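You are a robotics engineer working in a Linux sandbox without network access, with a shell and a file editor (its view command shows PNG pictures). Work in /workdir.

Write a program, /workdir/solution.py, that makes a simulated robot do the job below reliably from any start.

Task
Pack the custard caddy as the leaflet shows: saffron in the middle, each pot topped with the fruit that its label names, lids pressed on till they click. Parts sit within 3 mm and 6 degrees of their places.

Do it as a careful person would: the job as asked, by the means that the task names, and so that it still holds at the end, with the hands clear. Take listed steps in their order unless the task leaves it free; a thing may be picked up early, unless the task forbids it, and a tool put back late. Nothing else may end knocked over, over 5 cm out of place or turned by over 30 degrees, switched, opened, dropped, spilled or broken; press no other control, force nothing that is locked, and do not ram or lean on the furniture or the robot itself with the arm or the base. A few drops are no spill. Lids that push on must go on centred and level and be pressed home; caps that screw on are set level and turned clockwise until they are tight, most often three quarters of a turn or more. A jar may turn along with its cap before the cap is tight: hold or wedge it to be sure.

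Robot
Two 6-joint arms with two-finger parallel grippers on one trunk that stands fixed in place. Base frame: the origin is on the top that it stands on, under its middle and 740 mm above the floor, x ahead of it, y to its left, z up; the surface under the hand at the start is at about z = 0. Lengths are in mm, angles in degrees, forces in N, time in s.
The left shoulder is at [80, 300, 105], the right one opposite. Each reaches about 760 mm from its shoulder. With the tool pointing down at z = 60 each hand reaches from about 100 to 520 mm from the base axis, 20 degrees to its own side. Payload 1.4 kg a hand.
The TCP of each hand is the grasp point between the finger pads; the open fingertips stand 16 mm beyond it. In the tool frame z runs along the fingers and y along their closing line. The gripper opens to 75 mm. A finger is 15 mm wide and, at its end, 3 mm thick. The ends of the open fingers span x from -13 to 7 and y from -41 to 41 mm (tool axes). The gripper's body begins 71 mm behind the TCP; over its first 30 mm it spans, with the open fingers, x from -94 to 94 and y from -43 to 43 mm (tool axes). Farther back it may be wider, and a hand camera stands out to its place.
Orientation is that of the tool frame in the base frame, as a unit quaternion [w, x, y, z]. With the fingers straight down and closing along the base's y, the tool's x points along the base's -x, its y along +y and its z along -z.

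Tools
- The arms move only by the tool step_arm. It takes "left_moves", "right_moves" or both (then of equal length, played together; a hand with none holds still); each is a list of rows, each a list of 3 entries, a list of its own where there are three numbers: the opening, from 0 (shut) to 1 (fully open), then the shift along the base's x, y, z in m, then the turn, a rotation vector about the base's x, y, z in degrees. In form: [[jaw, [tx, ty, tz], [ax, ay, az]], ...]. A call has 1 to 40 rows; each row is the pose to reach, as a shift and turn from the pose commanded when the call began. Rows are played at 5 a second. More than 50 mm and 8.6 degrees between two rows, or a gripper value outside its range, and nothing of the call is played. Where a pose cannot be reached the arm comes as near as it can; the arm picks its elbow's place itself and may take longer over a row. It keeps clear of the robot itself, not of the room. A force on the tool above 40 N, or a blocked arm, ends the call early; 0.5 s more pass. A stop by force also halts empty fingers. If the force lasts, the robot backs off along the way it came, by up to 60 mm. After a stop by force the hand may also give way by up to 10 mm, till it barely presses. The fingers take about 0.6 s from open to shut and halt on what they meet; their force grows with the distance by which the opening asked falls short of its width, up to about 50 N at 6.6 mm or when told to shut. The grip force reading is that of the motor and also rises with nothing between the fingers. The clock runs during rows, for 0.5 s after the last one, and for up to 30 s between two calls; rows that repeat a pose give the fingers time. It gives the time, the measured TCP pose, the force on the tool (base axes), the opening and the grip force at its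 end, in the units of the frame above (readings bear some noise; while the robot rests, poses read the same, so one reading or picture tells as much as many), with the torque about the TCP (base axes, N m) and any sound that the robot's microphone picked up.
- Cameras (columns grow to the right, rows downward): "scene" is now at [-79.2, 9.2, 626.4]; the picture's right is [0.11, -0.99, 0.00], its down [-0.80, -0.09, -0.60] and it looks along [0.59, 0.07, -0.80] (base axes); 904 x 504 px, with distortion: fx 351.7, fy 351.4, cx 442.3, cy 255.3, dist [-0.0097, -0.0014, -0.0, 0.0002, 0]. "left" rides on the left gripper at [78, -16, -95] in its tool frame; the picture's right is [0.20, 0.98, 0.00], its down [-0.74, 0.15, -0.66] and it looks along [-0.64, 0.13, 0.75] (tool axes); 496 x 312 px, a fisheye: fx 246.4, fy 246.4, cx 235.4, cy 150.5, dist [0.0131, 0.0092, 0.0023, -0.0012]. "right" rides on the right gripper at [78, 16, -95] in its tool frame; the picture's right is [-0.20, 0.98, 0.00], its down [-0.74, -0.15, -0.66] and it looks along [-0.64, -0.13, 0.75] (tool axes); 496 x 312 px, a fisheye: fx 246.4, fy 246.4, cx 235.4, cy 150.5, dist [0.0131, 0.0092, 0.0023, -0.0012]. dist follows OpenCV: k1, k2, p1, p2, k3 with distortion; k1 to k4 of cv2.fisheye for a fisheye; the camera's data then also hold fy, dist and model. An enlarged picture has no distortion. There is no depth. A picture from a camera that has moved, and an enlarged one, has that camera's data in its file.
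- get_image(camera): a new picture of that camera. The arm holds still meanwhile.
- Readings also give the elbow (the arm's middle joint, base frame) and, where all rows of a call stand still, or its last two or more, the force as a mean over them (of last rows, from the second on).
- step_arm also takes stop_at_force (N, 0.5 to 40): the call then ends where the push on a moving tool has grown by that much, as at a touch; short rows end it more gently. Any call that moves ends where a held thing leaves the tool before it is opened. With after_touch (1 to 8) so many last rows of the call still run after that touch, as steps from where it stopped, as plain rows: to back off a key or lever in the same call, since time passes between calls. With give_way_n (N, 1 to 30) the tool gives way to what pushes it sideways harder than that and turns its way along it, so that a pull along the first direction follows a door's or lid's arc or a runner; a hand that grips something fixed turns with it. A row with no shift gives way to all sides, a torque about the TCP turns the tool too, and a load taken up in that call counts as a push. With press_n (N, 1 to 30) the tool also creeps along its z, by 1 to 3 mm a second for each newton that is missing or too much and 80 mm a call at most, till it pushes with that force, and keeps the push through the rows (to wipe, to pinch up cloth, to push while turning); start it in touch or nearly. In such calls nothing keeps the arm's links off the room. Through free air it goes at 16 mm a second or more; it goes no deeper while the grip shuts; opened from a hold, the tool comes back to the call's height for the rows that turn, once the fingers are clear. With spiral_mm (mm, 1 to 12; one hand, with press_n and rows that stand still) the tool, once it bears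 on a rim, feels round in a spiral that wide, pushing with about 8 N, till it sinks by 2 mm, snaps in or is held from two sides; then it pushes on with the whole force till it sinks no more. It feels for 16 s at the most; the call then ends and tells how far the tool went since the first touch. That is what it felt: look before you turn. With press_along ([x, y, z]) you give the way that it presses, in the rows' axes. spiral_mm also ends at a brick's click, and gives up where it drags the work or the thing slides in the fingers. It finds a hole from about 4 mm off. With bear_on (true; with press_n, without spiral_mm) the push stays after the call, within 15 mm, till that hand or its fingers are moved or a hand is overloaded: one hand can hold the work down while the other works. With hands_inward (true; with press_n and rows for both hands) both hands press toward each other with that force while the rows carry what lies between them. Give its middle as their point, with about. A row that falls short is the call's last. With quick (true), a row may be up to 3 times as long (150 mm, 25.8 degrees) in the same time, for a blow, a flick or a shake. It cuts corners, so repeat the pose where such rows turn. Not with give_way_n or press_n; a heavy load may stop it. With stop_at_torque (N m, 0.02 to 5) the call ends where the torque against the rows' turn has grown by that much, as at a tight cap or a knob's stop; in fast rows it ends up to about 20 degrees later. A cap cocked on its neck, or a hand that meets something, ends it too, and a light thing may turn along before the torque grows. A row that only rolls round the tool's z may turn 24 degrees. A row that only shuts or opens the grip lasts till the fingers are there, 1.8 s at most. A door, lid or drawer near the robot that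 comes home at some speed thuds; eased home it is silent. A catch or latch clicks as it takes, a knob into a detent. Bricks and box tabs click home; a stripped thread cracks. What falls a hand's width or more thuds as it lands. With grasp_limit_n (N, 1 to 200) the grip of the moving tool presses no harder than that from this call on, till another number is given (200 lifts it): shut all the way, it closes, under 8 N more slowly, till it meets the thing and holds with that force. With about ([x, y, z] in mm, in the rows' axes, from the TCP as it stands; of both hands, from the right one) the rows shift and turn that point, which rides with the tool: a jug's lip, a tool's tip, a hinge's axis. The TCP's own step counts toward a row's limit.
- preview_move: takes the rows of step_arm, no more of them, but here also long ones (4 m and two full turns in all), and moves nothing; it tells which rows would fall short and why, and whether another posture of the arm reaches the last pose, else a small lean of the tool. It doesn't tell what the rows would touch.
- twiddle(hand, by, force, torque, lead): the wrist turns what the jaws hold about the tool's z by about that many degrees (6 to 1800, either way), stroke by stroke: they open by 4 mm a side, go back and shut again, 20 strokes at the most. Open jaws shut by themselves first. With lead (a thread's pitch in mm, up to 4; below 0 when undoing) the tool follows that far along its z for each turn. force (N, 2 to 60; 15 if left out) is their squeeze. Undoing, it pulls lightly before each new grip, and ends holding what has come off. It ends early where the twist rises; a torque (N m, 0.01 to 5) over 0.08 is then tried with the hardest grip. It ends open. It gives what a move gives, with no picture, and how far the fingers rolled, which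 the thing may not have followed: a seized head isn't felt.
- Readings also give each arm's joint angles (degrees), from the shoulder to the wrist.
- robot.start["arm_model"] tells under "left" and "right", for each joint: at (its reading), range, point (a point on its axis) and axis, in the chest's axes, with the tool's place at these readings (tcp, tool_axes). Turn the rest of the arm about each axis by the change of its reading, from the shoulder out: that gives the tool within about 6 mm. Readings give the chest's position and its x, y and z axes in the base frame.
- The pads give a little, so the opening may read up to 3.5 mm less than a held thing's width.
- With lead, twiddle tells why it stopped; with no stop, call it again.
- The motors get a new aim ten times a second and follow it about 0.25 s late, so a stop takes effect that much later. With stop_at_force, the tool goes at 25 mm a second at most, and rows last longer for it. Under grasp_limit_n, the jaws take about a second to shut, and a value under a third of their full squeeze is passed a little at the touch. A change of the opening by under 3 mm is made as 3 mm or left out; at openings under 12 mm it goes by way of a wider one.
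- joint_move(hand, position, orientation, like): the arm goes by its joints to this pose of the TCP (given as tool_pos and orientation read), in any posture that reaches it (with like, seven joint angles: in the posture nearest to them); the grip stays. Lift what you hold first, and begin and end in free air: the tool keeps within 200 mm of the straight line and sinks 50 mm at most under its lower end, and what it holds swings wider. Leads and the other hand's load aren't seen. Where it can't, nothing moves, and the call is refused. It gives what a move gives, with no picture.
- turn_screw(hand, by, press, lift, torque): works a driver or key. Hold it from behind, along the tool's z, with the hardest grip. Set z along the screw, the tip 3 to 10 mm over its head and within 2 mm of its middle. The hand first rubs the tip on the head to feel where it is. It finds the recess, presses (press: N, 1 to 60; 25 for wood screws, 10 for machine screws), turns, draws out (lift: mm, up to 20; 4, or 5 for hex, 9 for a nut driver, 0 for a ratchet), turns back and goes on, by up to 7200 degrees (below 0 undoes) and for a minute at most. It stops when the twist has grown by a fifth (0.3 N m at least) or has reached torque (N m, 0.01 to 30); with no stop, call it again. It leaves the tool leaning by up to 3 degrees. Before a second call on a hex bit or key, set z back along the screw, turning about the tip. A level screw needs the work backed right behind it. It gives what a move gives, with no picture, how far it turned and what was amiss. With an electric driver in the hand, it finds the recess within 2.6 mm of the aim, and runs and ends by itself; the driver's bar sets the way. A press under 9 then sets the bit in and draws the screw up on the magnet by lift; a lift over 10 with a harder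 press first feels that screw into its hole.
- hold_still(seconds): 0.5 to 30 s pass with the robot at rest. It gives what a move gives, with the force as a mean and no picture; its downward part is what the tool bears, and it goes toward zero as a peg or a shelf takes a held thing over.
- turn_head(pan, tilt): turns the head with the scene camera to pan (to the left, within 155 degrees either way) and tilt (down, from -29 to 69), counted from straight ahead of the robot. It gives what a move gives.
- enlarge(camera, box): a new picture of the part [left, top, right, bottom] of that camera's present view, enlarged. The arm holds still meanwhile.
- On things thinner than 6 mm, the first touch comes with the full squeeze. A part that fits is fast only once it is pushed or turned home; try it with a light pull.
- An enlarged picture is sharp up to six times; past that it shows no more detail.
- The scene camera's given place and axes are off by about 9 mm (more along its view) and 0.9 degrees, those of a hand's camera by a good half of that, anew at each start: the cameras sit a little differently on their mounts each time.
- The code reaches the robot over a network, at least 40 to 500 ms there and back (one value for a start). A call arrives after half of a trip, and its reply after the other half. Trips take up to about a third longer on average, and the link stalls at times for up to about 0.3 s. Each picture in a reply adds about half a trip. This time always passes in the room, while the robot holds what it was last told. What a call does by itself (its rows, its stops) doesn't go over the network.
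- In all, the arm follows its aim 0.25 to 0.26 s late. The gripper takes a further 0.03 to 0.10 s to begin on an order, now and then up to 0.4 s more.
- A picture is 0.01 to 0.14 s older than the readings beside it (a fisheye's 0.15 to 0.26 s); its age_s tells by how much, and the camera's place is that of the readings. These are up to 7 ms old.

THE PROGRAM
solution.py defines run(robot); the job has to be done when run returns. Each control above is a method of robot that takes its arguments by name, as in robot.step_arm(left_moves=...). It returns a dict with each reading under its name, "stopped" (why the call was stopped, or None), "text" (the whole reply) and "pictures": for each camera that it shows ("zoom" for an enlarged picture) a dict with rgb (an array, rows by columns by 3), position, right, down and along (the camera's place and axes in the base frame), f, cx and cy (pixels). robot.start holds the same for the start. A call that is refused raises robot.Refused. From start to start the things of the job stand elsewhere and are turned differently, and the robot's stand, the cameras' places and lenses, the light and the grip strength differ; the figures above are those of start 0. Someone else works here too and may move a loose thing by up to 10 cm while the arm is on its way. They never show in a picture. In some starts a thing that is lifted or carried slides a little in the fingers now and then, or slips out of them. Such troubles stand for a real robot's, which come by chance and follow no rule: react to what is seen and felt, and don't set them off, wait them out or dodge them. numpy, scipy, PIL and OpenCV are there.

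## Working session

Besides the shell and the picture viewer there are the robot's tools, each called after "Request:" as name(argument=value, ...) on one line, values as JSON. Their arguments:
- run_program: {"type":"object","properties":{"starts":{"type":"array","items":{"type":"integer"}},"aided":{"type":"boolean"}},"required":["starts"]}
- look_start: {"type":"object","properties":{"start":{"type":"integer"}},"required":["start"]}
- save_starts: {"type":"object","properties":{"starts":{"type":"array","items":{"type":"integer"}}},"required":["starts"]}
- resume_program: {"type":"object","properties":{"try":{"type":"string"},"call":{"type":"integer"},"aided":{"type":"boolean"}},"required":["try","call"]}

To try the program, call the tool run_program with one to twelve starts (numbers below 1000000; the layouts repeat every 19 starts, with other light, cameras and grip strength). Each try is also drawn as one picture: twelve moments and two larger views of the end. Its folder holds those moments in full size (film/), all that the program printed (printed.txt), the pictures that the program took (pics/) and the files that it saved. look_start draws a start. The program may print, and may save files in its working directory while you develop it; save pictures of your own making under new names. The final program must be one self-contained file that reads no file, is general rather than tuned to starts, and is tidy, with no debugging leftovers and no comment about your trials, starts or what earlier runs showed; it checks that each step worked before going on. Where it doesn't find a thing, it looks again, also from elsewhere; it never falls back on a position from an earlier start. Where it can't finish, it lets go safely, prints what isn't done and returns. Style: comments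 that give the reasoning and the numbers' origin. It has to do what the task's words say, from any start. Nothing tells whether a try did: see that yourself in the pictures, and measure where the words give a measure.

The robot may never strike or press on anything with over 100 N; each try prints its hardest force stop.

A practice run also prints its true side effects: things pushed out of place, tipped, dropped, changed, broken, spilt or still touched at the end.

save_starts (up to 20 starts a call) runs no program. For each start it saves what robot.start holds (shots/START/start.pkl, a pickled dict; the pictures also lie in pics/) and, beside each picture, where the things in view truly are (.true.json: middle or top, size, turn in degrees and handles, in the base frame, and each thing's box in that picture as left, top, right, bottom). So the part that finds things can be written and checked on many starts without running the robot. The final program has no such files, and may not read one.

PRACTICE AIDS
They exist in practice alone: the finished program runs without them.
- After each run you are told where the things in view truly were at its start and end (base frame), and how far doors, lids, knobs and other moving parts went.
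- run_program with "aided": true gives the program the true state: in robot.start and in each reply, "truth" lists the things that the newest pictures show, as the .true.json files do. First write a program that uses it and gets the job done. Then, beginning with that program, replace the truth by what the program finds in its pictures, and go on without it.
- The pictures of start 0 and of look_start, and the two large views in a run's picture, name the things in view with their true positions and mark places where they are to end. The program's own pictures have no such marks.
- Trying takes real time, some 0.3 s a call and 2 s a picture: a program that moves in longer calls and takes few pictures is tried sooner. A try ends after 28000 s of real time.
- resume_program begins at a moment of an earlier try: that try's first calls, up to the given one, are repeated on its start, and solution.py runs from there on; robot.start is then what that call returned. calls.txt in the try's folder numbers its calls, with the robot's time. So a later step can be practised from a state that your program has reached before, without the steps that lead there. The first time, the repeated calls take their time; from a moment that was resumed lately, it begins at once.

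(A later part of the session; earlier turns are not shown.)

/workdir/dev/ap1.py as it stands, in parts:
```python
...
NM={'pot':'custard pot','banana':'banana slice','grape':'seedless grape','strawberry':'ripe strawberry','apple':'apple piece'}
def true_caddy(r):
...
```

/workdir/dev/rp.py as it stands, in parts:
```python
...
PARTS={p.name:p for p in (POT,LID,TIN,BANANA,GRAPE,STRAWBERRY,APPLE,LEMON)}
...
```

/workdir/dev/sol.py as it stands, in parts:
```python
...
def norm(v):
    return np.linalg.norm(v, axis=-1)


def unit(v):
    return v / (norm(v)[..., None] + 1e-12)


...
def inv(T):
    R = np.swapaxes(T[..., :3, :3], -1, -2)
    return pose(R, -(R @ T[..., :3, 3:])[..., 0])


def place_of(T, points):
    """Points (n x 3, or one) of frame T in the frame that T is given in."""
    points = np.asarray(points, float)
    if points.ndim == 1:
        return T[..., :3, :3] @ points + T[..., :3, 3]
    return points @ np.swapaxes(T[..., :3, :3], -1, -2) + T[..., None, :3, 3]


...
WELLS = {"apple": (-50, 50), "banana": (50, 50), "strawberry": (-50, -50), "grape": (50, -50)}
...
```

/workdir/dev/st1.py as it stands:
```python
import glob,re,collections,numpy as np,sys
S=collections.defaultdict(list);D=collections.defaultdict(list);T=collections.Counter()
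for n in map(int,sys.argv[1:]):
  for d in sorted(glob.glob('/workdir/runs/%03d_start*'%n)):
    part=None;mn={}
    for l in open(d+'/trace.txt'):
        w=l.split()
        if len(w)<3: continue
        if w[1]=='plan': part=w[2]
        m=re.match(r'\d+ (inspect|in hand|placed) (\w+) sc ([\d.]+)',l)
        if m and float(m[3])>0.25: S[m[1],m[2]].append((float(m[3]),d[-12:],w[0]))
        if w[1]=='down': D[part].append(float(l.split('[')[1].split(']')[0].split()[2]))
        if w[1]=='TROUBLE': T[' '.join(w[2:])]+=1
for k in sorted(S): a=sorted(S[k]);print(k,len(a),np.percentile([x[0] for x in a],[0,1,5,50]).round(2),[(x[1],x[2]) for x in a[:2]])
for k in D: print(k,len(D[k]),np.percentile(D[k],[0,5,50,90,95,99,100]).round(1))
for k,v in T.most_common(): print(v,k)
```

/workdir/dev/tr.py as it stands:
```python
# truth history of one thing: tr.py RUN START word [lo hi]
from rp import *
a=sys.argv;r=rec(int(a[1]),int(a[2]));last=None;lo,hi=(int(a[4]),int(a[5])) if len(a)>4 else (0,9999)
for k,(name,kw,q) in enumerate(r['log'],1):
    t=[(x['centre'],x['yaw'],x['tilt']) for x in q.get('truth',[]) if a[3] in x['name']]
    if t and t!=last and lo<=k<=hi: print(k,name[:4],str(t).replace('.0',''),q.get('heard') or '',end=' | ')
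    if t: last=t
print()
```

Request:
run_program(starts=[300,301,302,303,304,305,306,307,308,310,317,318], aided=true)

```text
start 300: the program ran to its end; ended at 844 s after 522 calls; force stops 0; side effects: none; picture: runs/067_start300/film.png
truly, at the start (base frame, mm): custard caddy middle [335.0, -2.0, 15.0], turned -98.0 degrees; saffron tin middle [224.0, 179.0, 20.0], turned 83.0 degrees; custard pot middle [276.0, 440.0, 27.0], turned -172.0 degrees; custard pot middle [318.0, 271.0, 37.0], turned 90.0 degrees; custard pot middle [506.0, 282.0, 32.0], turned -33.0 degrees; custard pot middle [399.0, 268.0, 37.0], turned 116.0 degrees; ripe strawberry middle [210.0, -202.0, 14.0], turned 138.0 degrees; seedless grape middle [451.0, -350.0, 21.0], turned -53.0 degrees; apple piece middle [502.0, -389.0, 15.0], turned -103.0 degrees; banana slice middle [261.0, 272.0, 18.0], turned 102.0 degrees; dome lid middle [328.0, -249.0, 32.0], turned -87.0 degrees; dome lid middle [383.0, -414.0, 30.0], turned -5.0 degrees; dome lid middle [418.0, -271.0, 32.0], turned 90.0 degrees; dome lid middle [525.0, -293.0, 22.0], turned 17.0 degrees; pot board middle [368.0, 275.0, 5.0], turned -90.0 degrees; lid board middle [368.0, -275.0, 5.0], turned -90.0 degrees
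truly, at the end (base frame, mm): custard caddy middle [335.0, -2.0, 15.0], turned -98.0 degrees; saffron tin middle [336.0, -2.0, 31.0], turned 135.0 degrees; custard pot middle [379.0, -59.0, 38.0], turned 79.0 degrees; custard pot middle [393.0, 41.0, 38.0], turned -104.0 degrees; custard pot middle [294.0, 54.0, 38.0], turned -69.0 degrees; custard pot middle [280.0, -44.0, 38.0], turned 68.0 degrees; ripe strawberry middle [294.0, 53.0, 69.0], turned -96.0 degrees; seedless grape middle [280.0, -45.0, 66.0], turned 25.0 degrees; apple piece middle [393.0, 40.0, 66.0], turned -99.0 degrees; banana slice middle [380.0, -59.0, 63.0], turned 94.0 degrees; dome lid middle [294.0, 54.0, 79.0], turned -74.0 degrees; dome lid middle [393.0, 41.0, 79.0], turned 120.0 degrees; dome lid middle [379.0, -59.0, 79.0], turned 67.0 degrees; dome lid middle [280.0, -44.0, 79.0], turned 39.0 degrees; pot board middle [368.0, 275.0, 5.0], turned -90.0 degrees; lid board middle [368.0, -275.0, 5.0], turned -90.0 degrees
Starting afresh: the pot isn't where it was.
The caddy is packed.
calls 522 real 789 cpu 99

start 301: the program ran to its end; ended at 957 s after 587 calls; force stops 0; side effects: none; picture: runs/067_start301/film.png
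truly, at the start (base frame, mm): custard caddy middle [314.0, -109.0, 15.0], turned 177.0 degrees; saffron tin middle [454.0, 66.0, 30.0], turned -88.0 degrees; custard pot middle [414.0, 321.0, 27.0], turned 153.0 degrees; custard pot middle [320.0, 148.0, 37.0], turned 92.0 degrees; custard pot middle [512.0, 186.0, 32.0], turned 150.0 degrees; custard pot middle [417.0, 199.0, 37.0], turned 166.0 degrees; ripe strawberry middle [288.0, -285.0, 24.0], turned 90.0 degrees; seedless grape middle [218.0, -378.0, 11.0], turned -25.0 degrees; apple piece middle [235.0, -320.0, 16.0], turned -92.0 degrees; banana slice middle [235.0, 258.0, 14.0], turned 75.0 degrees; dome lid middle [318.0, -371.0, 32.0], turned 90.0 degrees; dome lid middle [354.0, -551.0, 22.0], turned -101.0 degrees; dome lid middle [418.0, -371.0, 32.0], turned 90.0 degrees; dome lid middle [354.0, -444.0, 32.0], turned -179.0 degrees; lid board middle [368.0, -375.0, 5.0], turned -90.0 degrees; pot board middle [370.0, 154.0, 5.0], turned -88.0 degrees
truly, at the end (base frame, mm): custard caddy middle [314.0, -109.0, 15.0], turned 177.0 degrees; saffron tin middle [314.0, -113.0, 31.0], turned -141.0 degrees; custard pot middle [366.0, -65.0, 38.0], turned 149.0 degrees; custard pot middle [360.0, -165.0, 38.0], turned 79.0 degrees; custard pot middle [268.0, -59.0, 38.0], turned 108.0 degrees; custard pot middle [261.0, -159.0, 38.0], turned 87.0 degrees; ripe strawberry middle [367.0, -64.0, 69.0], turned 179.0 degrees; seedless grape middle [268.0, -59.0, 66.0], turned -157.0 degrees; apple piece middle [362.0, -164.0, 66.0], turned 176.0 degrees; banana slice middle [263.0, -159.0, 63.0], turned 47.0 degrees; dome lid middle [366.0, -65.0, 79.0], turned 162.0 degrees; dome lid middle [261.0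, -159.0, 79.0], turned -4.0 degrees; dome lid middle [268.0, -59.0, 79.0], turned -54.0 degrees; dome lid middle [360.0, -165.0, 79.0], turned -93.0 degrees; lid board middle [368.0, -375.0, 5.0], turned -90.0 degrees; pot board middle [370.0, 154.0, 5.0], turned -88.0 degrees
Starting afresh: the banana slipped in the fingers.
Starting afresh: the banana slipped in the fingers.
The caddy is packed.
calls 587 real 911 cpu 163

start 302: the program ran to its end; ended at 752 s after 453 calls; force stops 0; side effects: none; picture: runs/067_start302/film.png
truly, at the start (base frame, mm): custard caddy middle [317.0, 0.0, 15.0], turned -90.0 degrees; saffron tin middle [214.0, 129.0, 25.0], turned 175.0 degrees; custard pot middle [483.0, 284.0, 27.0], turned -61.0 degrees; custard pot middle [268.0, 271.0, 37.0], turned 90.0 degrees; custard pot middle [355.0, 416.0, 34.0], turned 64.0 degrees; custard pot middle [361.0, 320.0, 37.0], turned 13.0 degrees; ripe strawberry middle [164.0, -107.0, 14.0], turned 43.0 degrees; seedless grape middle [221.0, -129.0, 11.0], turned -79.0 degrees; apple piece middle [171.0, -162.0, 11.0], turned 165.0 degrees; banana slice middle [265.0, 400.0, 18.0], turned -91.0 degrees; dome lid middle [268.0, -271.0, 32.0], turned 90.0 degrees; dome lid middle [285.0, -399.0, 32.0], turned -61.0 degrees; dome lid middle [368.0, -271.0, 32.0], turned 90.0 degrees; dome lid middle [371.0, -160.0, 32.0], turned -90.0 degrees; pot board middle [318.0, 275.0, 5.0], turned -90.0 degrees; lid board middle [318.0, -275.0, 5.0], turned -90.0 degrees
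truly, at the end (base frame, mm): custard caddy middle [318.0, 0.0, 15.0], turned -90.0 degrees; saffron tin middle [320.0, -1.0, 31.0], turned -121.0 degrees; custard pot middle [269.0, 50.0, 38.0], turned -132.0 degrees; custard pot middle [270.0, -49.0, 38.0], turned -30.0 degrees; custard pot middle [369.0, 50.0, 38.0], turned -66.0 degrees; custard pot middle [369.0, -50.0, 38.0], turned -47.0 degrees; ripe strawberry middle [270.0, 50.0, 69.0], turned -94.0 degrees; seedless grape middle [269.0, -51.0, 66.0], turned -123.0 degrees; apple piece middle [371.0, 49.0, 66.0], turned -89.0 degrees; banana slice middle [370.0, -50.0, 63.0], turned -91.0 degrees; dome lid middle [270.0, -49.0, 79.0], turned 100.0 degrees; dome lid middle [369.0, 50.0, 79.0], turned 19.0 degrees; dome lid middle [369.0, -50.0, 79.0], turned 71.0 degrees; dome lid middle [269.0, 50.0, 80.0], turned -75.0 degrees; pot board middle [318.0, 275.0, 5.0], turned -90.0 degrees; lid board middle [318.0, -275.0, 5.0], turned -90.0 degrees
The caddy is packed.
calls 453 real 670 cpu 65

start 303: the program ran to its end; ended at 873 s after 504 calls; force stops 0; side effects: none; picture: runs/067_start303/film.png
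truly, at the start (base frame, mm): custard caddy middle [349.0, 67.0, 15.0], turned 180.0 degrees; saffron tin middle [398.0, 233.0, 30.0], turned -90.0 degrees; custard pot middle [384.0, 471.0, 33.0], turned 86.0 degrees; custard pot middle [258.0, 311.0, 37.0], turned 45.0 degrees; custard pot middle [268.0, 501.0, 27.0], turned 80.0 degrees; custard pot middle [368.0, 321.0, 37.0], turned 90.0 degrees; ripe strawberry middle [147.0, -161.0, 14.0], turned -19.0 degrees; seedless grape middle [207.0, -81.0, 21.0], turned 168.0 degrees; apple piece middle [201.0, -140.0, 21.0], turned 101.0 degrees; dome lid middle [264.0, -221.0, 32.0], turned -8.0 degrees; dome lid middle [234.0, -308.0, 32.0], turned -55.0 degrees; dome lid middle [366.0, -201.0, 32.0], turned 89.0 degrees; dome lid middle [350.0, -102.0, 32.0], turned -131.0 degrees; pot board middle [318.0, 325.0, 5.0], turned -90.0 degrees; lemon wedge middle [318.0, 233.0, 20.0], turned 175.0 degrees; lid board middle [315.0, -204.0, 5.0], turned -91.0 degrees
truly, at the end (base frame, mm): custard caddy middle [349.0, 67.0, 15.0], turned 180.0 degrees; saffron tin middle [349.0, 64.0, 31.0], turned -154.0 degrees; custard pot middle [299.0, 115.0, 38.0], turned -24.0 degrees; custard pot middle [299.0, 15.0, 38.0], turned 176.0 degrees; custard pot middle [399.0, 114.0, 38.0], turned -159.0 degrees; custard pot middle [399.0, 14.0, 38.0], turned 96.0 degrees; ripe strawberry middle [400.0, 114.0, 69.0], turned 175.0 degrees; seedless grape middle [300.0, 113.0, 66.0], turned 168.0 degrees; apple piece middle [400.0, 15.0, 66.0], turned -180.0 degrees; banana slice middle [298.0, 15.0, 63.0], turned 22.0 degrees; dome lid middle [399.0, 14.0, 79.0], turned -22.0 degrees; dome lid middle [299.0, 15.0, 80.0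], turned -45.0 degrees; dome lid middle [299.0, 115.0, 79.0], turned 164.0 degrees; dome lid middle [399.0, 114.0, 80.0], turned -110.0 degrees; pot board middle [318.0, 325.0, 5.0], turned -90.0 degrees; lemon wedge middle [318.0, 232.0, 20.0], turned 175.0 degrees
The caddy is packed.
calls 504 real 844 cpu 117

start 304: the program ran to its end; ended at 905 s after 498 calls; force stops 0; side effects: none; picture: runs/067_start304/film.png
truly, at the start (base frame, mm): custard caddy middle [363.0, 12.0, 15.0], turned -98.0 degrees; saffron tin middle [507.0, 365.0, 24.0], turned 95.0 degrees; custard pot middle [252.0, 399.0, 37.0], turned -126.0 degrees; custard pot middle [318.0, 271.0, 37.0], turned 90.0 degrees; custard pot middle [428.0, 454.0, 27.0], turned 8.0 degrees; custard pot middle [418.0, 271.0, 37.0], turned 90.0 degrees; ripe strawberry middle [203.0, -130.0, 14.0], turned 112.0 degrees; seedless grape middle [500.0, -259.0, 11.0], turned -29.0 degrees; apple piece middle [344.0, -179.0, 21.0], turned 54.0 degrees; banana slice middle [239.0, 218.0, 14.0], turned 165.0 degrees; dome lid middle [345.0, -267.0, 32.0], turned -3.0 degrees; dome lid middle [298.0, -455.0, 22.0], turned 41.0 degrees; dome lid middle [418.0, -261.0, 32.0], turned 89.0 degrees; dome lid middle [420.0, -441.0, 22.0], turned 89.0 degrees; pot board middle [368.0, 275.0, 5.0], turned -90.0 degrees; lid board middle [368.0, -264.0, 5.0], turned -91.0 degrees
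truly, at the end (base frame, mm): custard caddy middle [363.0, 12.0, 15.0], turned -98.0 degrees; saffron tin middle [365.0, 11.0, 31.0], turned 53.0 degrees; custard pot middle [422.0, 55.0, 38.0], turned -10.0 degrees; custard pot middle [407.0, -45.0, 38.0], turned 92.0 degrees; custard pot middle [323.0, 69.0, 38.0], turned 145.0 degrees; custard pot middle [308.0, -30.0, 38.0], turned -149.0 degrees; ripe strawberry middle [323.0, 67.0, 69.0], turned -101.0 degrees; seedless grape middle [308.0, -31.0, 66.0], turned 32.0 degrees; apple piece middle [422.0, 55.0, 66.0], turned -98.0 degrees; banana slice middle [407.0, -44.0, 63.0], turned -135.0 degrees; dome lid middle [422.0, 55.0, 79.0], turned 69.0 degrees; dome lid middle [407.0, -45.0, 79.0], turned 33.0 degrees; dome lid middle [323.0, 69.0, 79.0], turned 101.0 degrees; dome lid middle [308.0, -30.0, 79.0], turned 91.0 degrees; pot board middle [368.0, 275.0, 5.0], turned -90.0 degrees; lid board middle [368.0, -264.0, 5.0], turned -91.0 degrees
The caddy is packed.
calls 498 real 780 cpu 72

start 305: the program ran to its end; ended at 813 s after 464 calls; force stops 0; side effects: none; picture: runs/067_start305/film.png
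truly, at the start (base frame, mm): custard caddy middle [317.0, -100.0, 15.0], turned -90.0 degrees; saffron tin middle [234.0, 286.0, 30.0], turned -171.0 degrees; custard pot middle [177.0, 111.0, 32.0], turned 10.0 degrees; custard pot middle [289.0, 169.0, 37.0], turned 169.0 degrees; custard pot middle [160.0, 211.0, 27.0], turned 101.0 degrees; custard pot middle [368.0, 171.0, 37.0], turned 90.0 degrees; ripe strawberry middle [147.0, -181.0, 14.0], turned 153.0 degrees; seedless grape middle [161.0, -249.0, 11.0], turned 36.0 degrees; apple piece middle [238.0, -302.0, 21.0], turned -143.0 degrees; banana slice middle [235.0, 34.0, 13.0], turned 9.0 degrees; dome lid middle [262.0, -424.0, 32.0], turned 98.0 degrees; dome lid middle [297.0, -576.0, 27.0], turned 19.0 degrees; dome lid middle [373.0, -417.0, 32.0], turned 87.0 degrees; dome lid middle [390.0, -500.0, 32.0], turned -113.0 degrees; pot board middle [318.0, 175.0, 5.0], turned -90.0 degrees; lid board middle [323.0, -419.0, 5.0], turned -93.0 degrees
truly, at the end (base frame, mm): custard caddy middle [318.0, -100.0, 15.0], turned -90.0 degrees; saffron tin middle [319.0, -100.0, 31.0], turned 97.0 degrees; custard pot middle [370.0, -150.0, 38.0], turned 155.0 degrees; custard pot middle [369.0, -50.0, 38.0], turned 178.0 degrees; custard pot middle [270.0, -50.0, 38.0], turned -71.0 degrees; custard pot middle [269.0, -150.0, 38.0], turned 9.0 degrees; ripe strawberry middle [269.0, -50.0, 69.0], turned -96.0 degrees; seedless grape middle [271.0, -149.0, 66.0], turned -33.0 degrees; apple piece middle [370.0, -50.0, 66.0], turned -90.0 degrees; banana slice middle [370.0, -150.0, 63.0], turned -65.0 degrees; dome lid middle [270.0, -50.0, 79.0], turned 122.0 degrees; dome lid middle [369.0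, -50.0, 80.0], turned 148.0 degrees; dome lid middle [370.0, -150.0, 79.0], turned 66.0 degrees; dome lid middle [269.0, -150.0, 79.0], turned -118.0 degrees; lid board middle [323.0, -419.0, 5.0], turned -93.0 degrees; pot board middle [318.0, 175.0, 5.0], turned -90.0 degrees
The caddy is packed.
calls 464 real 703 cpu 70

start 306: the program ran to its end; ended at 775 s after 464 calls; force stops 0; side effects: none; picture: runs/067_start306/film.png
truly, at the start (base frame, mm): custard caddy middle [335.0, -17.0, 15.0], turned -89.0 degrees; saffron tin middle [232.0, 136.0, 24.0], turned 38.0 degrees; custard pot middle [339.0, 425.0, 32.0], turned 64.0 degrees; custard pot middle [318.0, 271.0, 37.0], turned 90.0 degrees; custard pot middle [254.0, 436.0, 27.0], turned 91.0 degrees; custard pot middle [400.0, 321.0, 37.0], turned -125.0 degrees; ripe strawberry middle [194.0, -152.0, 14.0], turned -59.0 degrees; seedless grape middle [212.0, -403.0, 11.0], turned -156.0 degrees; apple piece middle [464.0, -339.0, 21.0], turned -144.0 degrees; banana slice middle [229.0, 224.0, 8.0], turned -175.0 degrees; dome lid middle [318.0, -271.0, 32.0], turned 90.0 degrees; dome lid middle [225.0, -254.0, 27.0], turned -10.0 degrees; dome lid middle [395.0, -299.0, 32.0], turned -176.0 degrees; dome lid middle [322.0, -445.0, 22.0], turned 74.0 degrees; pot board middle [368.0, 275.0, 5.0], turned -90.0 degrees; lid board middle [368.0, -275.0, 5.0], turned -90.0 degrees
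truly, at the end (base frame, mm): custard caddy middle [335.0, -17.0, 15.0], turned -89.0 degrees; saffron tin middle [337.0, -17.0, 31.0], turned 171.0 degrees; custard pot middle [287.0, 32.0, 38.0], turned -59.0 degrees; custard pot middle [287.0, -67.0, 38.0], turned 76.0 degrees; custard pot middle [386.0, 33.0, 38.0], turned 82.0 degrees; custard pot middle [387.0, -67.0, 38.0], turned 172.0 degrees; ripe strawberry middle [287.0, 33.0, 69.0], turned -91.0 degrees; seedless grape middle [288.0, -68.0, 66.0], turned 149.0 degrees; apple piece middle [386.0, 34.0, 66.0], turned -90.0 degrees; banana slice middle [388.0, -67.0, 63.0], turned 141.0 degrees; dome lid middle [287.0, -67.0, 79.0], turned 91.0 degrees; dome lid middle [287.0, 32.0, 79.0], turned 156.0 degrees; dome lid middle [386.0, 33.0, 79.0], turned -85.0 degrees; dome lid middle [387.0, -67.0, 79.0], turned -125.0 degrees; lid board middle [368.0, -275.0, 5.0], turned -90.0 degrees; pot board middle [368.0, 275.0, 5.0], turned -90.0 degrees
The caddy is packed.
calls 464 real 675 cpu 65

start 307: the program ran to its end; ended at 942 s after 515 calls; force stops 0; side effects: none; picture: runs/067_start307/film.png
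truly, at the start (base frame, mm): custard caddy middle [363.0, 14.0, 15.0], turned -91.0 degrees; saffron tin middle [390.0, 449.0, 20.0], turned 40.0 degrees; custard pot middle [433.0, 356.0, 37.0], turned -167.0 degrees; custard pot middle [324.0, 273.0, 37.0], turned 91.0 degrees; custard pot middle [222.0, 379.0, 31.0], turned 118.0 degrees; custard pot middle [424.0, 274.0, 37.0], turned 91.0 degrees; ripe strawberry middle [225.0, -103.0, 14.0], turned 10.0 degrees; seedless grape middle [342.0, -161.0, 21.0], turned 149.0 degrees; apple piece middle [254.0, -193.0, 21.0], turned -147.0 degrees; banana slice middle [476.0, 206.0, 18.0], turned 97.0 degrees; dome lid middle [312.0, -320.0, 32.0], turned -16.0 degrees; dome lid middle [314.0, -423.0, 29.0], turned -79.0 degrees; dome lid middle [409.0, -331.0, 32.0], turned 77.0 degrees; dome lid middle [498.0, -275.0, 27.0], turned 10.0 degrees; lid board middle [355.0, -283.0, 5.0], turned -90.0 degrees; pot board middle [374.0, 277.0, 5.0], turned -89.0 degrees
truly, at the end (base frame, mm): custard caddy middle [363.0, 14.0, 15.0], turned -91.0 degrees; saffron tin middle [365.0, 14.0, 31.0], turned -56.0 degrees; custard pot middle [315.0, 64.0, 38.0], turned 141.0 degrees; custard pot middle [416.0, -37.0, 38.0], turned 105.0 degrees; custard pot middle [416.0, 63.0, 38.0], turned -138.0 degrees; custard pot middle [315.0, -36.0, 38.0], turned -141.0 degrees; ripe strawberry middle [314.0, 65.0, 69.0], turned 32.0 degrees; seedless grape middle [314.0, -36.0, 66.0], turned 123.0 degrees; apple piece middle [416.0, 64.0, 66.0], turned -91.0 degrees; banana slice middle [416.0, -37.0, 63.0], turned 95.0 degrees; dome lid middle [416.0, -37.0, 79.0], turned -37.0 degrees; dome lid middle [315.0, 64.0, 79.0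], turned 54.0 degrees; dome lid middle [315.0, -36.0, 79.0], turned 86.0 degrees; dome lid middle [416.0, 63.0, 79.0], turned 59.0 degrees; lid board middle [355.0, -283.0, 5.0], turned -90.0 degrees; pot board middle [374.0, 277.0, 5.0], turned -90.0 degrees
Starting afresh: the banana can't be put there from this grip.
The caddy is packed.
calls 515 real 799 cpu 78

start 308: the program ran to its end; ended at 829 s after 511 calls; force stops 0; side effects: none; picture: runs/067_start308/film.png
truly, at the start (base frame, mm): custard caddy middle [362.0, -56.0, 15.0], turned -93.0 degrees; saffron tin middle [372.0, 399.0, 20.0], turned 7.0 degrees; custard pot middle [252.0, 318.0, 37.0], turned 38.0 degrees; custard pot middle [318.0, 221.0, 37.0], turned 90.0 degrees; custard pot middle [447.0, 324.0, 37.0], turned 102.0 degrees; custard pot middle [409.0, 197.0, 37.0], turned -148.0 degrees; ripe strawberry middle [188.0, -218.0, 14.0], turned 104.0 degrees; seedless grape middle [479.0, -416.0, 21.0], turned 100.0 degrees; apple piece middle [445.0, -478.0, 11.0], turned -21.0 degrees; banana slice middle [468.0, 76.0, 14.0], turned 175.0 degrees; dome lid middle [314.0, -361.0, 32.0], turned 70.0 degrees; dome lid middle [327.0, -477.0, 22.0], turned 154.0 degrees; dome lid middle [423.0, -311.0, 32.0], turned 90.0 degrees; dome lid middle [377.0, -216.0, 32.0], turned 169.0 degrees; lid board middle [373.0, -315.0, 5.0], turned -90.0 degrees; pot board middle [368.0, 225.0, 5.0], turned -90.0 degrees
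truly, at the end (base frame, mm): custard caddy middle [362.0, -56.0, 15.0], turned -93.0 degrees; saffron tin middle [364.0, -56.0, 31.0], turned -77.0 degrees; custard pot middle [317.0, -4.0, 38.0], turned 140.0 degrees; custard pot middle [311.0, -104.0, 38.0], turned 77.0 degrees; custard pot middle [411.0, -109.0, 38.0], turned 99.0 degrees; custard pot middle [417.0, -9.0, 38.0], turned -132.0 degrees; ripe strawberry middle [317.0, -3.0, 69.0], turned -95.0 degrees; seedless grape middle [312.0, -103.0, 66.0], turned 142.0 degrees; apple piece middle [417.0, -9.0, 66.0], turned -94.0 degrees; banana slice middle [412.0, -109.0, 63.0], turned -113.0 degrees; dome lid middle [411.0, -109.0, 79.0], turned 57.0 degrees; dome lid middle [311.0, -104.0, 79.0], turned 136.0 degrees; dome lid middle [317.0, -4.0, 79.0], turned 106.0 degrees; dome lid middle [417.0, -9.0, 79.0], turned 121.0 degrees; lid board middle [373.0, -315.0, 5.0], turned -90.0 degrees; pot board middle [368.0, 225.0, 5.0], turned -90.0 degrees
The caddy is packed.
calls 511 real 768 cpu 76

start 310: the program ran to its end; ended at 953 s after 533 calls; force stops 0; side effects: none; picture: runs/067_start310/film.png
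truly, at the start (base frame, mm): custard caddy middle [364.0, 85.0, 15.0], turned -84.0 degrees; saffron tin middle [454.0, -62.0, 30.0], turned -4.0 degrees; custard pot middle [289.0, 553.0, 27.0], turned 175.0 degrees; custard pot middle [318.0, 387.0, 37.0], turned -10.0 degrees; custard pot middle [394.0, 554.0, 27.0], turned 20.0 degrees; custard pot middle [422.0, 413.0, 37.0], turned -113.0 degrees; ripe strawberry middle [199.0, -100.0, 14.0], turned -5.0 degrees; seedless grape middle [373.0, 226.0, 11.0], turned -179.0 degrees; apple piece middle [498.0, -217.0, 18.0], turned 18.0 degrees; banana slice middle [231.0, 454.0, 14.0], turned -94.0 degrees; dome lid middle [337.0, -214.0, 32.0], turned -105.0 degrees; dome lid middle [351.0, -362.0, 22.0], turned 58.0 degrees; dome lid middle [418.0, -171.0, 32.0], turned 90.0 degrees; dome lid middle [491.0, -310.0, 27.0], turned -68.0 degrees; lemon wedge middle [368.0, 283.0, 20.0], turned 175.0 degrees; pot board middle [368.0, 375.0, 5.0], turned -90.0 degrees
truly, at the end (base frame, mm): custard caddy middle [364.0, 85.0, 15.0], turned -84.0 degrees; saffron tin middle [367.0, 85.0, 31.0], turned 12.0 degrees; custard pot middle [412.0, 141.0, 38.0], turned 166.0 degrees; custard pot middle [421.0, 40.0, 38.0], turned -60.0 degrees; custard pot middle [311.0, 130.0, 38.0], turned -24.0 degrees; custard pot middle [322.0, 32.0, 38.0], turned -143.0 degrees; ripe strawberry middle [312.0, 130.0, 69.0], turned -85.0 degrees; seedless grape middle [322.0, 31.0, 66.0], turned 60.0 degrees; apple piece middle [412.0, 141.0, 66.0], turned -84.0 degrees; banana slice middle [420.0, 41.0, 63.0], turned -108.0 degrees; dome lid middle [421.0, 40.0, 79.0], turned -120.0 degrees; dome lid middle [322.0, 32.0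, 79.0], turned 62.0 degrees; dome lid middle [311.0, 130.0, 79.0], turned 106.0 degrees; dome lid middle [412.0, 141.0, 79.0], turned 27.0 degrees; pot board middle [368.0, 375.0, 5.0], turned -90.0 degrees; lemon wedge middle [368.0, 283.0, 20.0], turned 175.0 degrees
Starting afresh: the lid isn't where it was.
The caddy is packed.
calls 533 real 879 cpu 124

start 317: the program ran to its end; ended at 829 s after 474 calls; force stops 0; side effects: none; picture: runs/067_start317/film.png
truly, at the start (base frame, mm): custard caddy middle [334.0, 35.0, 15.0], turned -96.0 degrees; saffron tin middle [219.0, 225.0, 18.0], turned -82.0 degrees; custard pot middle [323.0, 462.0, 27.0], turned 44.0 degrees; custard pot middle [318.0, 298.0, 37.0], turned 95.0 degrees; custard pot middle [223.0, 332.0, 32.0], turned -24.0 degrees; custard pot middle [400.0, 302.0, 37.0], turned 118.0 degrees; ripe strawberry middle [205.0, -207.0, 14.0], turned -137.0 degrees; seedless grape middle [479.0, -129.0, 11.0], turned 33.0 degrees; apple piece middle [192.0, -135.0, 11.0], turned 126.0 degrees; banana slice middle [449.0, 371.0, 18.0], turned 93.0 degrees; dome lid middle [318.0, -271.0, 32.0], turned 90.0 degrees; dome lid middle [325.0, -437.0, 22.0], turned 93.0 degrees; dome lid middle [418.0, -271.0, 32.0], turned 90.0 degrees; dome lid middle [479.0, -420.0, 27.0], turned 173.0 degrees; pot board middle [368.0, 305.0, 5.0], turned -85.0 degrees; lid board middle [368.0, -275.0, 5.0], turned -90.0 degrees
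truly, at the end (base frame, mm): custard caddy middle [334.0, 35.0, 15.0], turned -96.0 degrees; saffron tin middle [336.0, 34.0, 31.0], turned 155.0 degrees; custard pot middle [281.0, -10.0, 38.0], turned 17.0 degrees; custard pot middle [392.0, 79.0, 38.0], turned 107.0 degrees; custard pot middle [292.0, 90.0, 38.0], turned 91.0 degrees; custard pot middle [380.0, -21.0, 38.0], turned 106.0 degrees; ripe strawberry middle [292.0, 89.0, 69.0], turned -98.0 degrees; seedless grape middle [280.0, -12.0, 66.0], turned 15.0 degrees; apple piece middle [393.0, 79.0, 66.0], turned -96.0 degrees; banana slice middle [383.0, -22.0, 63.0], turned 37.0 degrees; dome lid middle [292.0, 90.0, 79.0], turned 103.0 degrees; dome lid middle [281.0, -10.0, 79.0], turned 82.0 degrees; dome lid middle [380.0, -21.0, 79.0], turned 69.0 degrees; dome lid middle [392.0, 79.0, 79.0], turned -81.0 degrees; lid board middle [368.0, -275.0, 5.0], turned -90.0 degrees; pot board middle [368.0, 305.0, 5.0], turned -85.0 degrees
The caddy is packed.
calls 474 real 709 cpu 67

start 318: the program ran to its end; ended at 800 s after 472 calls; force stops 0; side effects: none; picture: runs/067_start318/film.png
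truly, at the start (base frame, mm): custard caddy middle [346.0, 10.0, 15.0], turned -72.0 degrees; saffron tin middle [370.0, 455.0, 20.0], turned 173.0 degrees; custard pot middle [274.0, 222.0, 37.0], turned 91.0 degrees; custard pot middle [318.0, 303.0, 37.0], turned 90.0 degrees; custard pot middle [526.0, 277.0, 27.0], turned -12.0 degrees; custard pot middle [418.0, 303.0, 37.0], turned 90.0 degrees; ripe strawberry middle [202.0, -156.0, 14.0], turned -143.0 degrees; seedless grape middle [401.0, -371.0, 21.0], turned -175.0 degrees; apple piece middle [512.0, -365.0, 11.0], turned -176.0 degrees; banana slice middle [460.0, 158.0, 14.0], turned 176.0 degrees; dome lid middle [325.0, -278.0, 32.0], turned -76.0 degrees; dome lid middle [521.0, -270.0, 22.0], turned -143.0 degrees; dome lid middle [412.0, -279.0, 32.0], turned 84.0 degrees; dome lid middle [372.0, -452.0, 22.0], turned 40.0 degrees; pot board middle [368.0, 307.0, 5.0], turned -90.0 degrees; lid board middle [363.0, -271.0, 5.0], turned -91.0 degrees
truly, at the end (base frame, mm): custard caddy middle [346.0, 10.0, 15.0], turned -72.0 degrees; saffron tin middle [349.0, 10.0, 31.0], turned 146.0 degrees; custard pot middle [316.0, -53.0, 38.0], turned 94.0 degrees; custard pot middle [381.0, 74.0, 38.0], turned 97.0 degrees; custard pot middle [286.0, 43.0, 38.0], turned -19.0 degrees; custard pot middle [411.0, -22.0, 38.0], turned 63.0 degrees; ripe strawberry middle [286.0, 44.0, 69.0], turned -74.0 degrees; seedless grape middle [315.0, -54.0, 66.0], turned -131.0 degrees; apple piece middle [381.0, 73.0, 66.0], turned -73.0 degrees; banana slice middle [412.0, -22.0, 63.0], turned 165.0 degrees; dome lid middle [411.0, -22.0, 80.0], turned -83.0 degrees; dome lid middle [316.0, -53.0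, 80.0], turned -144.0 degrees; dome lid middle [286.0, 43.0, 79.0], turned 92.0 degrees; dome lid middle [381.0, 74.0, 79.0], turned 138.0 degrees; lid board middle [363.0, -271.0, 5.0], turned -91.0 degrees; pot board middle [368.0, 307.0, 5.0], turned -90.0 degrees
The caddy is packed.
calls 472 real 762 cpu 81
```

```bash
cd /workdir/dev && cat score.py | head -40; python3 score.py 067; python3 st1.py 067 | tail -20; grep -n "TROUBLE" ../runs/067_*/trace.txt
```

```text
# end errors from the last truths of aided runs: score.py RUN
from ap1 import *
import glob
n=int(sys.argv[1]);np.set_printoptions(precision=1,suppress=True,linewidth=200)
for d in sorted(glob.glob('/workdir/runs/%03d_start*'%n),key=lambda d:int(d.split('start')[1])):
    s=int(d.split('start')[1]);r=rec(n,s);last={}
    for name,kw,q in r['log']:
        for x in q.get('truth') or []: last[x['name']]=x
    try: C=true_caddy(r)
    except Exception: print(s,'?');continue
    o=[]
    for nm,w in WELLS.items():
        x=last[NM[nm]];e=place_of(inv(C),x['centre'])[:2]-w;o.append('%s %.1f%s%s'%(nm[:3],norm(e),' t%d'%x['tilt'] if x['tilt']>3 else '',' y%d'%((x['yaw']-yaw_of(C)/DEG+180)%360-180) if nm in('apple','strawberry') else ''))
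    print(s,len(r['log']),' | '.join(o))
300 522 app 0.5 y0 | ban 1.1 | str 1.5 y2 | gra 0.5
301 587 app 1.8 y0 | ban 2.3 | str 1.3 y2 | gra 1.0
302 453 app 1.9 y0 | ban 0.6 | str 0.6 y-4 | gra 1.2
303 504 app 1.5 y0 | ban 0.8 | str 0.8 y-4 | gra 1.9
304 498 app 0.8 y0 | ban 0.8 | str 1.9 y-2 | gra 1.0
305 464 app 0.4 y0 | ban 0.4 | str 0.6 y-6 | gra 1.8
306 464 app 1.1 y0 | ban 0.9 | str 0.6 y-1 | gra 1.1 t138
307 515 app 0.7 y0 | ban 0.9 | str 2.1 y122 | gra 1.2
308 511 app 0.4 y0 | ban 0.8 | str 0.8 y-1 | gra 0.9
310 533 app 0.9 y0 | ban 1.2 | str 0.5 y0 | gra 0.3
317 474 app 1.5 y0 | ban 2.9 | str 0.8 y-1 | gra 2.6
318 472 app 0.3 y0 | ban 0.6 | str 1.1 y-1 | gra 2.0
('inspect', 'strawberry') 40 [0.62 0.62 0.63 0.78] [('067_start306', '228'), ('067_start318', '274')]
('inspect', 'tin') 40 [0.41 0.42 0.44 0.68] [('067_start303', '61'), ('067_start300', '64')]
('placed', 'apple') 29 [0.79 0.79 0.8  0.87] [('067_start300', '278'), ('067_start305', '235')]
('placed', 'banana') 24 [0.54 0.58 0.72 0.78] [('067_start308', '268'), ('067_start317', '304')]
('placed', 'grape') 30 [0.78 0.78 0.79 0.88] [('067_start308', '368'), ('067_start317', '332')]
('placed', 'lid') 46 [0.66 0.68 0.71 0.77] [('067_start310', '384'), ('067_start306', '380')]
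('placed', 'pot') 51 [0.55 0.56 0.58 0.67] [('067_start308', '111'), ('067_start308', '137')]
('placed', 'strawberry') 27 [0.72 0.73 0.77 0.82] [('067_start307', '250'), ('067_start301', '220')]
('placed', 'tin') 17 [0.55 0.57 0.65 0.75] [('067_start307', '308'), ('067_start318', '83')]
tin 12 [1.2 1.3 2.  3.  3.2 3.4 3.4]
pot 48 [0.1 0.5 1.2 1.9 2.4 2.9 2.9]
apple 13 [-1.4 -1.3 -0.2  0.7  0.8  0.9  0.9]
strawberry 12 [-1.4 -1.4 -0.4  0.3  0.7  1.   1.1]
banana 12 [-1.1 -0.7  0.   1.2  1.2  1.2  1.2]
grape 14 [-1.7 -1.3 -0.2  1.   1.3  1.6  1.7]
lid 48 [-1.2 -0.9 -0.4  1.   1.6  2.1  2.2]
2 the banana slipped in the fingers
1 the pot isn't where it was
1 the banana can't be put there from this grip
1 the lid isn't where it was
../runs/067_start300/trace.txt:54:118 TROUBLE the pot isn't where it was
../runs/067_start301/trace.txt:168:330 TROUBLE the banana slipped in the fingers
../runs/067_start301/trace.txt:195:380 TROUBLE the banana slipped in the fingers
../runs/067_start307/trace.txt:141:268 TROUBLE the banana can't be put there from this grip
../runs/067_start310/trace.txt:246:471 TROUBLE the lid isn't where it was
```

```bash
cd /workdir/dev && sed -n '/plan banana/,$p' ../runs/067_start317/trace.txt | grep -v "^[0-9]* caddy" | cut -c1-260 | head -60; python3 tr.py 067 317 banana 280 474 | awk 'NR%6==1' | head -30
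```

```text
266 plan banana banana cost 9.3 left final (True, True, 0) lean 15 at [474. 370.  18.]
270 inspect banana sc 0.80 sh 1.00 d [ 0.4 -0.1  0.4] [ 0. -0.  0.] tilt 0
270 seeds [0.0, -0.01, 1.0]
272 inspect banana sc 0.76 sh 1.00 d [-0.4  0.8  0.6] [ 0.  -0.4 -0. ] tilt 0
277 inspect banana sc 0.85 sh 1.00 d [-0.2  0.1  0. ] [-0.3  0.3  0. ] tilt 0
277 before grip [-0.5  0.2  1.4] [ 0.2 -0.3 -0.1] F [0.9, -0.1, 1.1] w 48.4   
278 gripped w 27.5 f 0.5
280 in hand banana sc 0.75 sh 0.66 d [ 0.1 -0.1  0.1] [ 0.1  0.6 -0. ] tilt 1 (0.75 0.77)
283 in hand banana sc 0.88 sh 0.61 d [-0.1 -0.2  0. ] [-0.9 -1.3  0. ] tilt 3 (0.88 0.88)
286 in hand banana sc 0.89 sh 0.61 d [ 0.1 -0.2  0.1] [-1.1 -1.5  0. ] tilt 1 (0.89 0.89)
297 down [ 0.4 -0.1 -0.3] [-0.2 -0.3 -0.1] F [-0.1, 0.5, -0.4] w 27.5 1.5  
300 placed banana sc 0.85 sh 0.99 d [ 1.5 -1.   0. ] [-1.  -1.4  0. ] tilt 2 (0.85 0.86) TRUE tilt 0 z [55.0, 71.0] local [51.6 52.2 63. ] yaw 133 seen [50.8 51.6 63.2] yaw 40
304 placed banana sc 0.72 sh 1.00 d [ 1.4 -0.5  0. ] [-1.4 -0.6 -0. ] tilt 2 (0.72 0.74) TRUE tilt 0 z [55.0, 71.0] local [51.6 52.2 63. ] yaw 133 seen [50.3 51.5 63.2] yaw 40
304 plan grape grape cost 7.5 right final (True, True, 0) lean 15 at [ 498. -131.   11.]
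308 inspect grape sc 0.91 sh 1.00 d [-0.4  3.6 -0.9] [ 0.   0.  -4.3] tilt 0
310 inspect grape sc 0.94 sh 1.00 d [ 0.1 -1.  -0. ] [ 0.   0.  -4.3] tilt 0
313 inspect grape sc 0.94 sh 1.00 d [-0.1  0.1  0.4] [ 0.  0. -3.] tilt 0
313 before grip [-1.5 -0.2 -2.3] [-0.2  0.4  0.1] F [-5.5, -1.9, 0.8] w 43.3   
314 gripped w 19.1 f 6.2
316 in hand grape sc 0.61 sh 0.50 d [-0.2  0.3  0.2] [-0.  -0.   0.3] tilt 0 (0.61 0.60)
318 in hand grape sc 0.74 sh 0.48 d [ 0.8 -0.3  0.4] [0.  0.  0.2] tilt 0 (0.74 0.70)
321 in hand grape sc 0.67 sh 0.48 d [0.4 0.2 0.3] [-0.  -0.  -0.2] tilt 1 (0.67 0.69)
325 down [ 0.1 -0.4 -0.4] [-0.  -0.1  0.2] F [2.4, 2.2, 0.4] w 19.1 1.0  
328 placed grape sc 0.94 sh 1.00 d [-0.6 -0.9 -0.1] [ 0.  0. 30.] tilt 0 (0.94 0.91) TRUE tilt 0 z [55.0, 77.0] local [ 51.4 -51.4  66. ] yaw 111 seen [ 51.  -50.5  65.8] yaw 125
332 placed grape sc 0.79 sh 1.00 d [-1.1 -1.1 -0. ] [0.  0.  2.3] tilt 0 (0.79 0.79) TRUE tilt 0 z [55.0, 77.0] local [ 51.4 -51.4  66. ] yaw 111 seen [ 51.2 -51.   65.9] yaw 127
332 plan lid apple cost 4.4 right final (True, True, 0) lean 22 at [ 493. -421.   27.]
335 inspect lid sc 0.75 sh 1.00 d [ 2.2 -0.7  2.1] [-0.5 -0.7  1.3] tilt 11
337 inspect lid sc 0.73 sh 1.00 d [-0.3 -0.1  0.4] [-0.1 -0.   0. ] tilt 11
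340 inspect lid sc 0.62 sh 0.99 d [ 0.1  0.9 -0.3] [0.1 0.1 0. ] tilt 11
340 before grip [ 1.2 -1.3  0.3] [-0.1 -0.1  0.1] F [-0.2, -0.8, -0.2] w 75.0   
341 gripped w 57.9 f 4.8
343 in hand lid sc 0.76 sh 0.87 d [ 0.1 -0.2  0.2] [-0.1  0.4  0.1] tilt 11 (0.76 0.76)
346 in hand lid sc 0.65 sh 0.87 d [0.1 0.1 0.2] [-0.5 -0.1  0. ] tilt 1 (0.65 0.65)
349 in hand lid sc 0.69 sh 0.88 d [0.  0.1 0.2] [-0.6 -0.1  0. ] tilt 1 (0.69 0.69)
354 above [ 0.1 -0.1  0.5] [-0.3  0.1  0.2] F [1.0, 0.4, -0.3] w 59.0   
355 down [-0.6  0.7 -0. ] [ 0.1 -0.1 -0.1] F [4.9, 4.9, 2.0] w 59.0   
359 placed lid sc 0.77 sh 1.00 d [-0.4  0.6  1.9] [ 0. -0. -0.] tilt 0 (0.77 0.77) TRUE tilt 0 z [58.0, 101.0] local [-49.8  50.6  80. ] yaw 15 seen [-50.5  49.5  79.5] yaw -155
363 above [ 1.  -0.4  1.2] [ 0.1 -0.1 -0.3] F [1.1, 0.9, 2.2] w 0.0   
367 pressed True 
368 plan lid strawberry cost 5.1 right final (True, True, 0) lean 15 at [ 334. -270.   31.]
371 inspect lid sc 0.61 sh 1.00 d [ 0.8 -0.2  0.3] [ 0.1 -0.1  0. ] tilt 0
373 inspect lid sc 0.58 sh 1.00 d [-0.3  0.4  0.2] [-0.1  0.1 -0. ] tilt 0
378 inspect lid sc 0.52 sh 0.98 d [-0.1 -0.2 -0.1] [-0. -0.  0.] tilt 0
378 before grip [ 0.1  0.7 -1. ] [-0.2  0.4 -0.2] F [-0.7, -1.0, -0.4] w 75.0   
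379 gripped w 57.9 f 4.3
381 in hand lid sc 0.62 sh 0.85 d [ 0.1 -0.   0.1] [0.2 0.2 0. ] tilt 0 (0.62 0.62)
384 in hand lid sc 0.68 sh 0.85 d [0.1 0.  0.1] [ 0.   0.2 -0. ] tilt 1 (0.68 0.68)
387 in hand lid sc 0.75 sh 0.87 d [-0.   0.   0.1] [-0.1  0.1  0. ] tilt 0 (0.75 0.75)
392 above [-0.7  0.2 -0.5] [-0.2 -0.1  0.1] F [2.5, 4.3, 1.1] w 59.2   
393 down [ 0.3 -0.9 -0.6] [0.1 0.  0. ] F [0.5, 1.2, 1.5] w 59.2   
397 placed lid sc 0.79 sh 1.00 d [-0.1  0.1  1.7] [0.  0.4 0. ] tilt 0 (0.79 0.79) TRUE tilt 0 z [58.0, 101.0] local [-49.3 -49.9  80. ] yaw -161 seen [-50.1 -50.2  79.2] yaw 110
401 above [-0.3  0.3  1.3] [ 0.1  0.1 -0. ] F [-0.2, 1.1, 0.2] w 0.2   
405 pressed True 
406 plan lid banana cost 4.6 right final (True, True, 0) lean 15 at [ 434. -271.   31.]
409 inspect lid sc 0.56 sh 1.00 d [ 1.  -0.2  0.8] [ 0.  -0.2  0. ] tilt 0
411 inspect lid sc 0.54 sh 1.00 d [-0.7  1.1  0.2] [-0.  0. -0.] tilt 0
413 inspect lid sc 0.54 sh 0.98 d [ 0.1 -0.1 -0. ] [-0.1 -0.  -0. ] tilt 0
413 before grip [-1.   0.1 -1.9] [0.6 0.3 0.2] F [-0.3, 0.3, 1.5] w 74.8   
414 gripped w 57.6 f 4.5
416 in hand lid sc 0.55 sh 0.85 d [0.1 0.3 0.3] [ 0.   0.1 -0. ] tilt 0 (0.55 0.55)
281 step [([415, 26, 104], 44, 1)]  | 282 step [([383, -17, 90], 37, 1)]  | 285 step [([380, -21, 78], 36, 1)]  | 288 step [([381, -22, 63], 37, 0)]  | 289 step [([381, -23, 63], 37, 0)]  | 291 step [([379, -21, 63], 38, 0)]  | 292 step [([380, -22, 66], 37, 0)]  | 295 step [([382, -22, 64], 37, 1)]  | 296 step [([382, -21, 65], 37, 0)]  | 298 step [([383, -22, 63], 37, 0)]  | 
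```

```bash
cd /workdir/dev && cat ap1.py | head -40; for r in 039 061 062 067; do python3 score.py $r; done | python3 -c "
import sys,re,numpy as np
d={}
for l in sys.stdin:
    for n,v in re.findall(r'(app|ban|str|gra) ([0-9.]+)',l): d.setdefault(n,[]).append(float(v))
for n,v in d.items(): print(n,len(v),np.sort(v)[-8:],np.median(v))"
```

```text
from rp import *
import re
NM={'pot':'custard pot','banana':'banana slice','grape':'seedless grape','strawberry':'ripe strawberry','apple':'apple piece'}
def true_caddy(r):
    "caddy pose from all packed things at the end (averages out the rounding)"
    last={}
    for name,kw,q in r['log']:
        t=q.get('truth') or []
        if sum(x['name']=='custard pot' for x in t)==4 and any(x['name']=='custard caddy' for x in t): last=t
    c=[x for x in last if x['name']=='custard caddy'][0];T=standing(*c['centre'][:2],0,c['yaw']*DEG)@pose(p=(0,2.5,0))
    P=np.array([x['centre'][:2]+[0] for x in last if x['name'] in('custard pot','saffron tin','dome lid','custard caddy')],float)
    L=place_of(inv(T),P);W=np.round(L/50)*50;W[[x['name']=='custard caddy' for x in last if x['name'] in('custard pot','saffron tin','dome lid','custard caddy')]]=(0,-2.5,0)
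    ok=norm(L-W)<3
    s=least_squares(lambda z:(place_of(T@standing(z[0],z[1],0,z[2]),W[ok])-P[ok])[:,:2].ravel(),np.zeros(3)).x
    return T@standing(s[0],s[1],0,s[2])
if __name__=='__main__':
  for n,s in [(29,s) for s in (0,5,7,9,10,11)]+[(27,s) for s in (1,2,3,8)]:
    r=rec(n,s);C=true_caddy(r);L=r['L'];caddy=None
    for i,(t,k,nm,e) in enumerate(L):
        if t=='caddy': caddy=e['pose']
        if t=='in hand': hand=(k,e)
        if t=='placed' and nm==sys.argv[1]:
            part=PARTS[nm];mid=place_of(e['pose'],part.solid.middle);loc=place_of(inv(caddy),mid);w=np.r_[np.sign(loc[:2])*50,0]
            def tru(k):
                th=[x for x in r['log'][k-1][2].get('truth',[]) if x['name']==NM[nm]]
                return (place_of(inv(C),th[0]['centre'])-w).round(1) if th else None
            ray=unit(place_of(inv(caddy),e['camera'][:3,3])-loc)
            ko=max(j for j in range(1,k) if r['log'][j-1][0]=='step_arm' and any(kw[-1][0]>0 and all(abs(np.array(kw[-1][1]))==0) for kk,kw in r['log'][j-1][1].items() if 'moves' in kk))
            print(n,s,k,'before',tru(ko-1),'true',tru(k),'seen',(loc-w).round(1),'elev %.0f az %.0f'%(np.arcsin(ray[2])/DEG,np.arctan2(ray[1],ray[0])/DEG))
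app 44 [1.7 1.8 1.8 1.9 1.9 2.  2.  2.2] 1.1
ban 44 [  2.1   2.2   2.3   2.6   2.9   7.2  43.6 141.9] 1.05
str 44 [2.1 2.1 2.1 2.3 2.3 2.5 2.6 3.3] 0.9
gra 44 [ 1.7  1.8  1.8  1.9  2.   2.2  2.6 92.8] 1.1
```

```bash
cd /workdir/dev && cat > ap9.py <<'EOF'
from ap1 import *
import glob
np.set_printoptions(precision=2,suppress=True,linewidth=200)
E={}
for n in (61,62,67):
  for d in sorted(glob.glob('/workdir/runs/%03d_start*'%n)):
    s=int(d.split('start')[1]);r=rec(n,s);C=true_caddy(r);caddy=None;rows=[]
    for i,(t,k,nm,e) in enumerate(r['L']):
        if t=='caddy': caddy=e['pose']
        if t=='placed' and nm in NM and nm!='pot':
            part=PARTS[nm];mid=place_of(e['pose'],part.solid.middle);loc=place_of(inv(caddy),mid);w=np.r_[WELLS[nm],0]
            th=[x for x in r['log'][k-1][2].get('truth',[]) if x['name']==NM[nm]]
            if not th: continue
            tr=place_of(inv(C),th[0]['centre'])-w
            if norm(tr[:2])>6: continue
            ray=unit(place_of(inv(caddy),e['camera'][:3,3])-loc)
            prev=r['log'][k-3]
            # at release if the call before the caddy look was a jaw call
            rel=prev[0]=='step_arm' and any(all(abs(np.array(v[-1][1]))<0.004) and v[0][0]!=v[-1][0] for kk,v in prev[1].items() if 'moves' in kk)
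            err=(loc-w-tr)[:2];h=unit(ray[:2])
            E.setdefault((nm,rel),[]).append([*err,err@h,err@[-h[1],h[0]],norm((loc-w)[:2]),norm(tr[:2]),n,s,k])
for k in sorted(E):
    a=np.array(E[k]);print(k,len(a),'mean xy',a[:,:2].mean(0),'sd',a[:,:2].std(0),'| along/across mean',a[:,2:4].mean(0),'sd',a[:,2:4].std(0),'seen>1.5: %d >1.9: %d'%((a[:,4]>1.5).sum(),(a[:,4]>1.9).sum()),'max err %.1f'%norm(a[:,:2]).max())
EOF
python3 ap9.py
```

```text
('apple', False) 50 mean xy [-0.13 -0.09] sd [0.51 0.46] | along/across mean [ 0.02 -0.11] sd [0.49 0.5 ] seen>1.5: 2 >1.9: 2 max err 1.4
('apple', True) 36 mean xy [-0.1   0.33] sd [0.49 0.5 ] | along/across mean [-0.38 -0.19] sd [0.5  0.42] seen>1.5: 6 >1.9: 0 max err 1.5
('banana', False) 35 mean xy [-0.34 -0.34] sd [0.51 0.49] | along/across mean [0.42 0.03] sd [0.59 0.45] seen>1.5: 7 >1.9: 1 max err 1.5
('banana', True) 33 mean xy [-0.11 -0.29] sd [0.54 0.55] | along/across mean [ 0.44 -0.01] sd [0.57 0.4 ] seen>1.5: 6 >1.9: 2 max err 1.7
('grape', False) 47 mean xy [-0.01 -0.3 ] sd [0.49 0.53] | along/across mean [-0.1   0.03] sd [0.55 0.54] seen>1.5: 8 >1.9: 4 max err 1.4
('grape', True) 39 mean xy [-0.07 -0.28] sd [0.5  0.62] | along/across mean [ 0.1  -0.23] sd [0.59 0.55] seen>1.5: 10 >1.9: 6 max err 1.7
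('strawberry', False) 47 mean xy [ 0.17 -0.19] sd [0.53 0.39] | along/across mean [-0.01 -0.03] sd [0.54 0.45] seen>1.5: 7 >1.9: 1 max err 1.4
('strawberry', True) 33 mean xy [ 0.06 -0.28] sd [0.57 0.53] | along/across mean [ 0.17 -0.09] sd [0.55 0.59] seen>1.5: 7 >1.9: 3 max err 1.8
```

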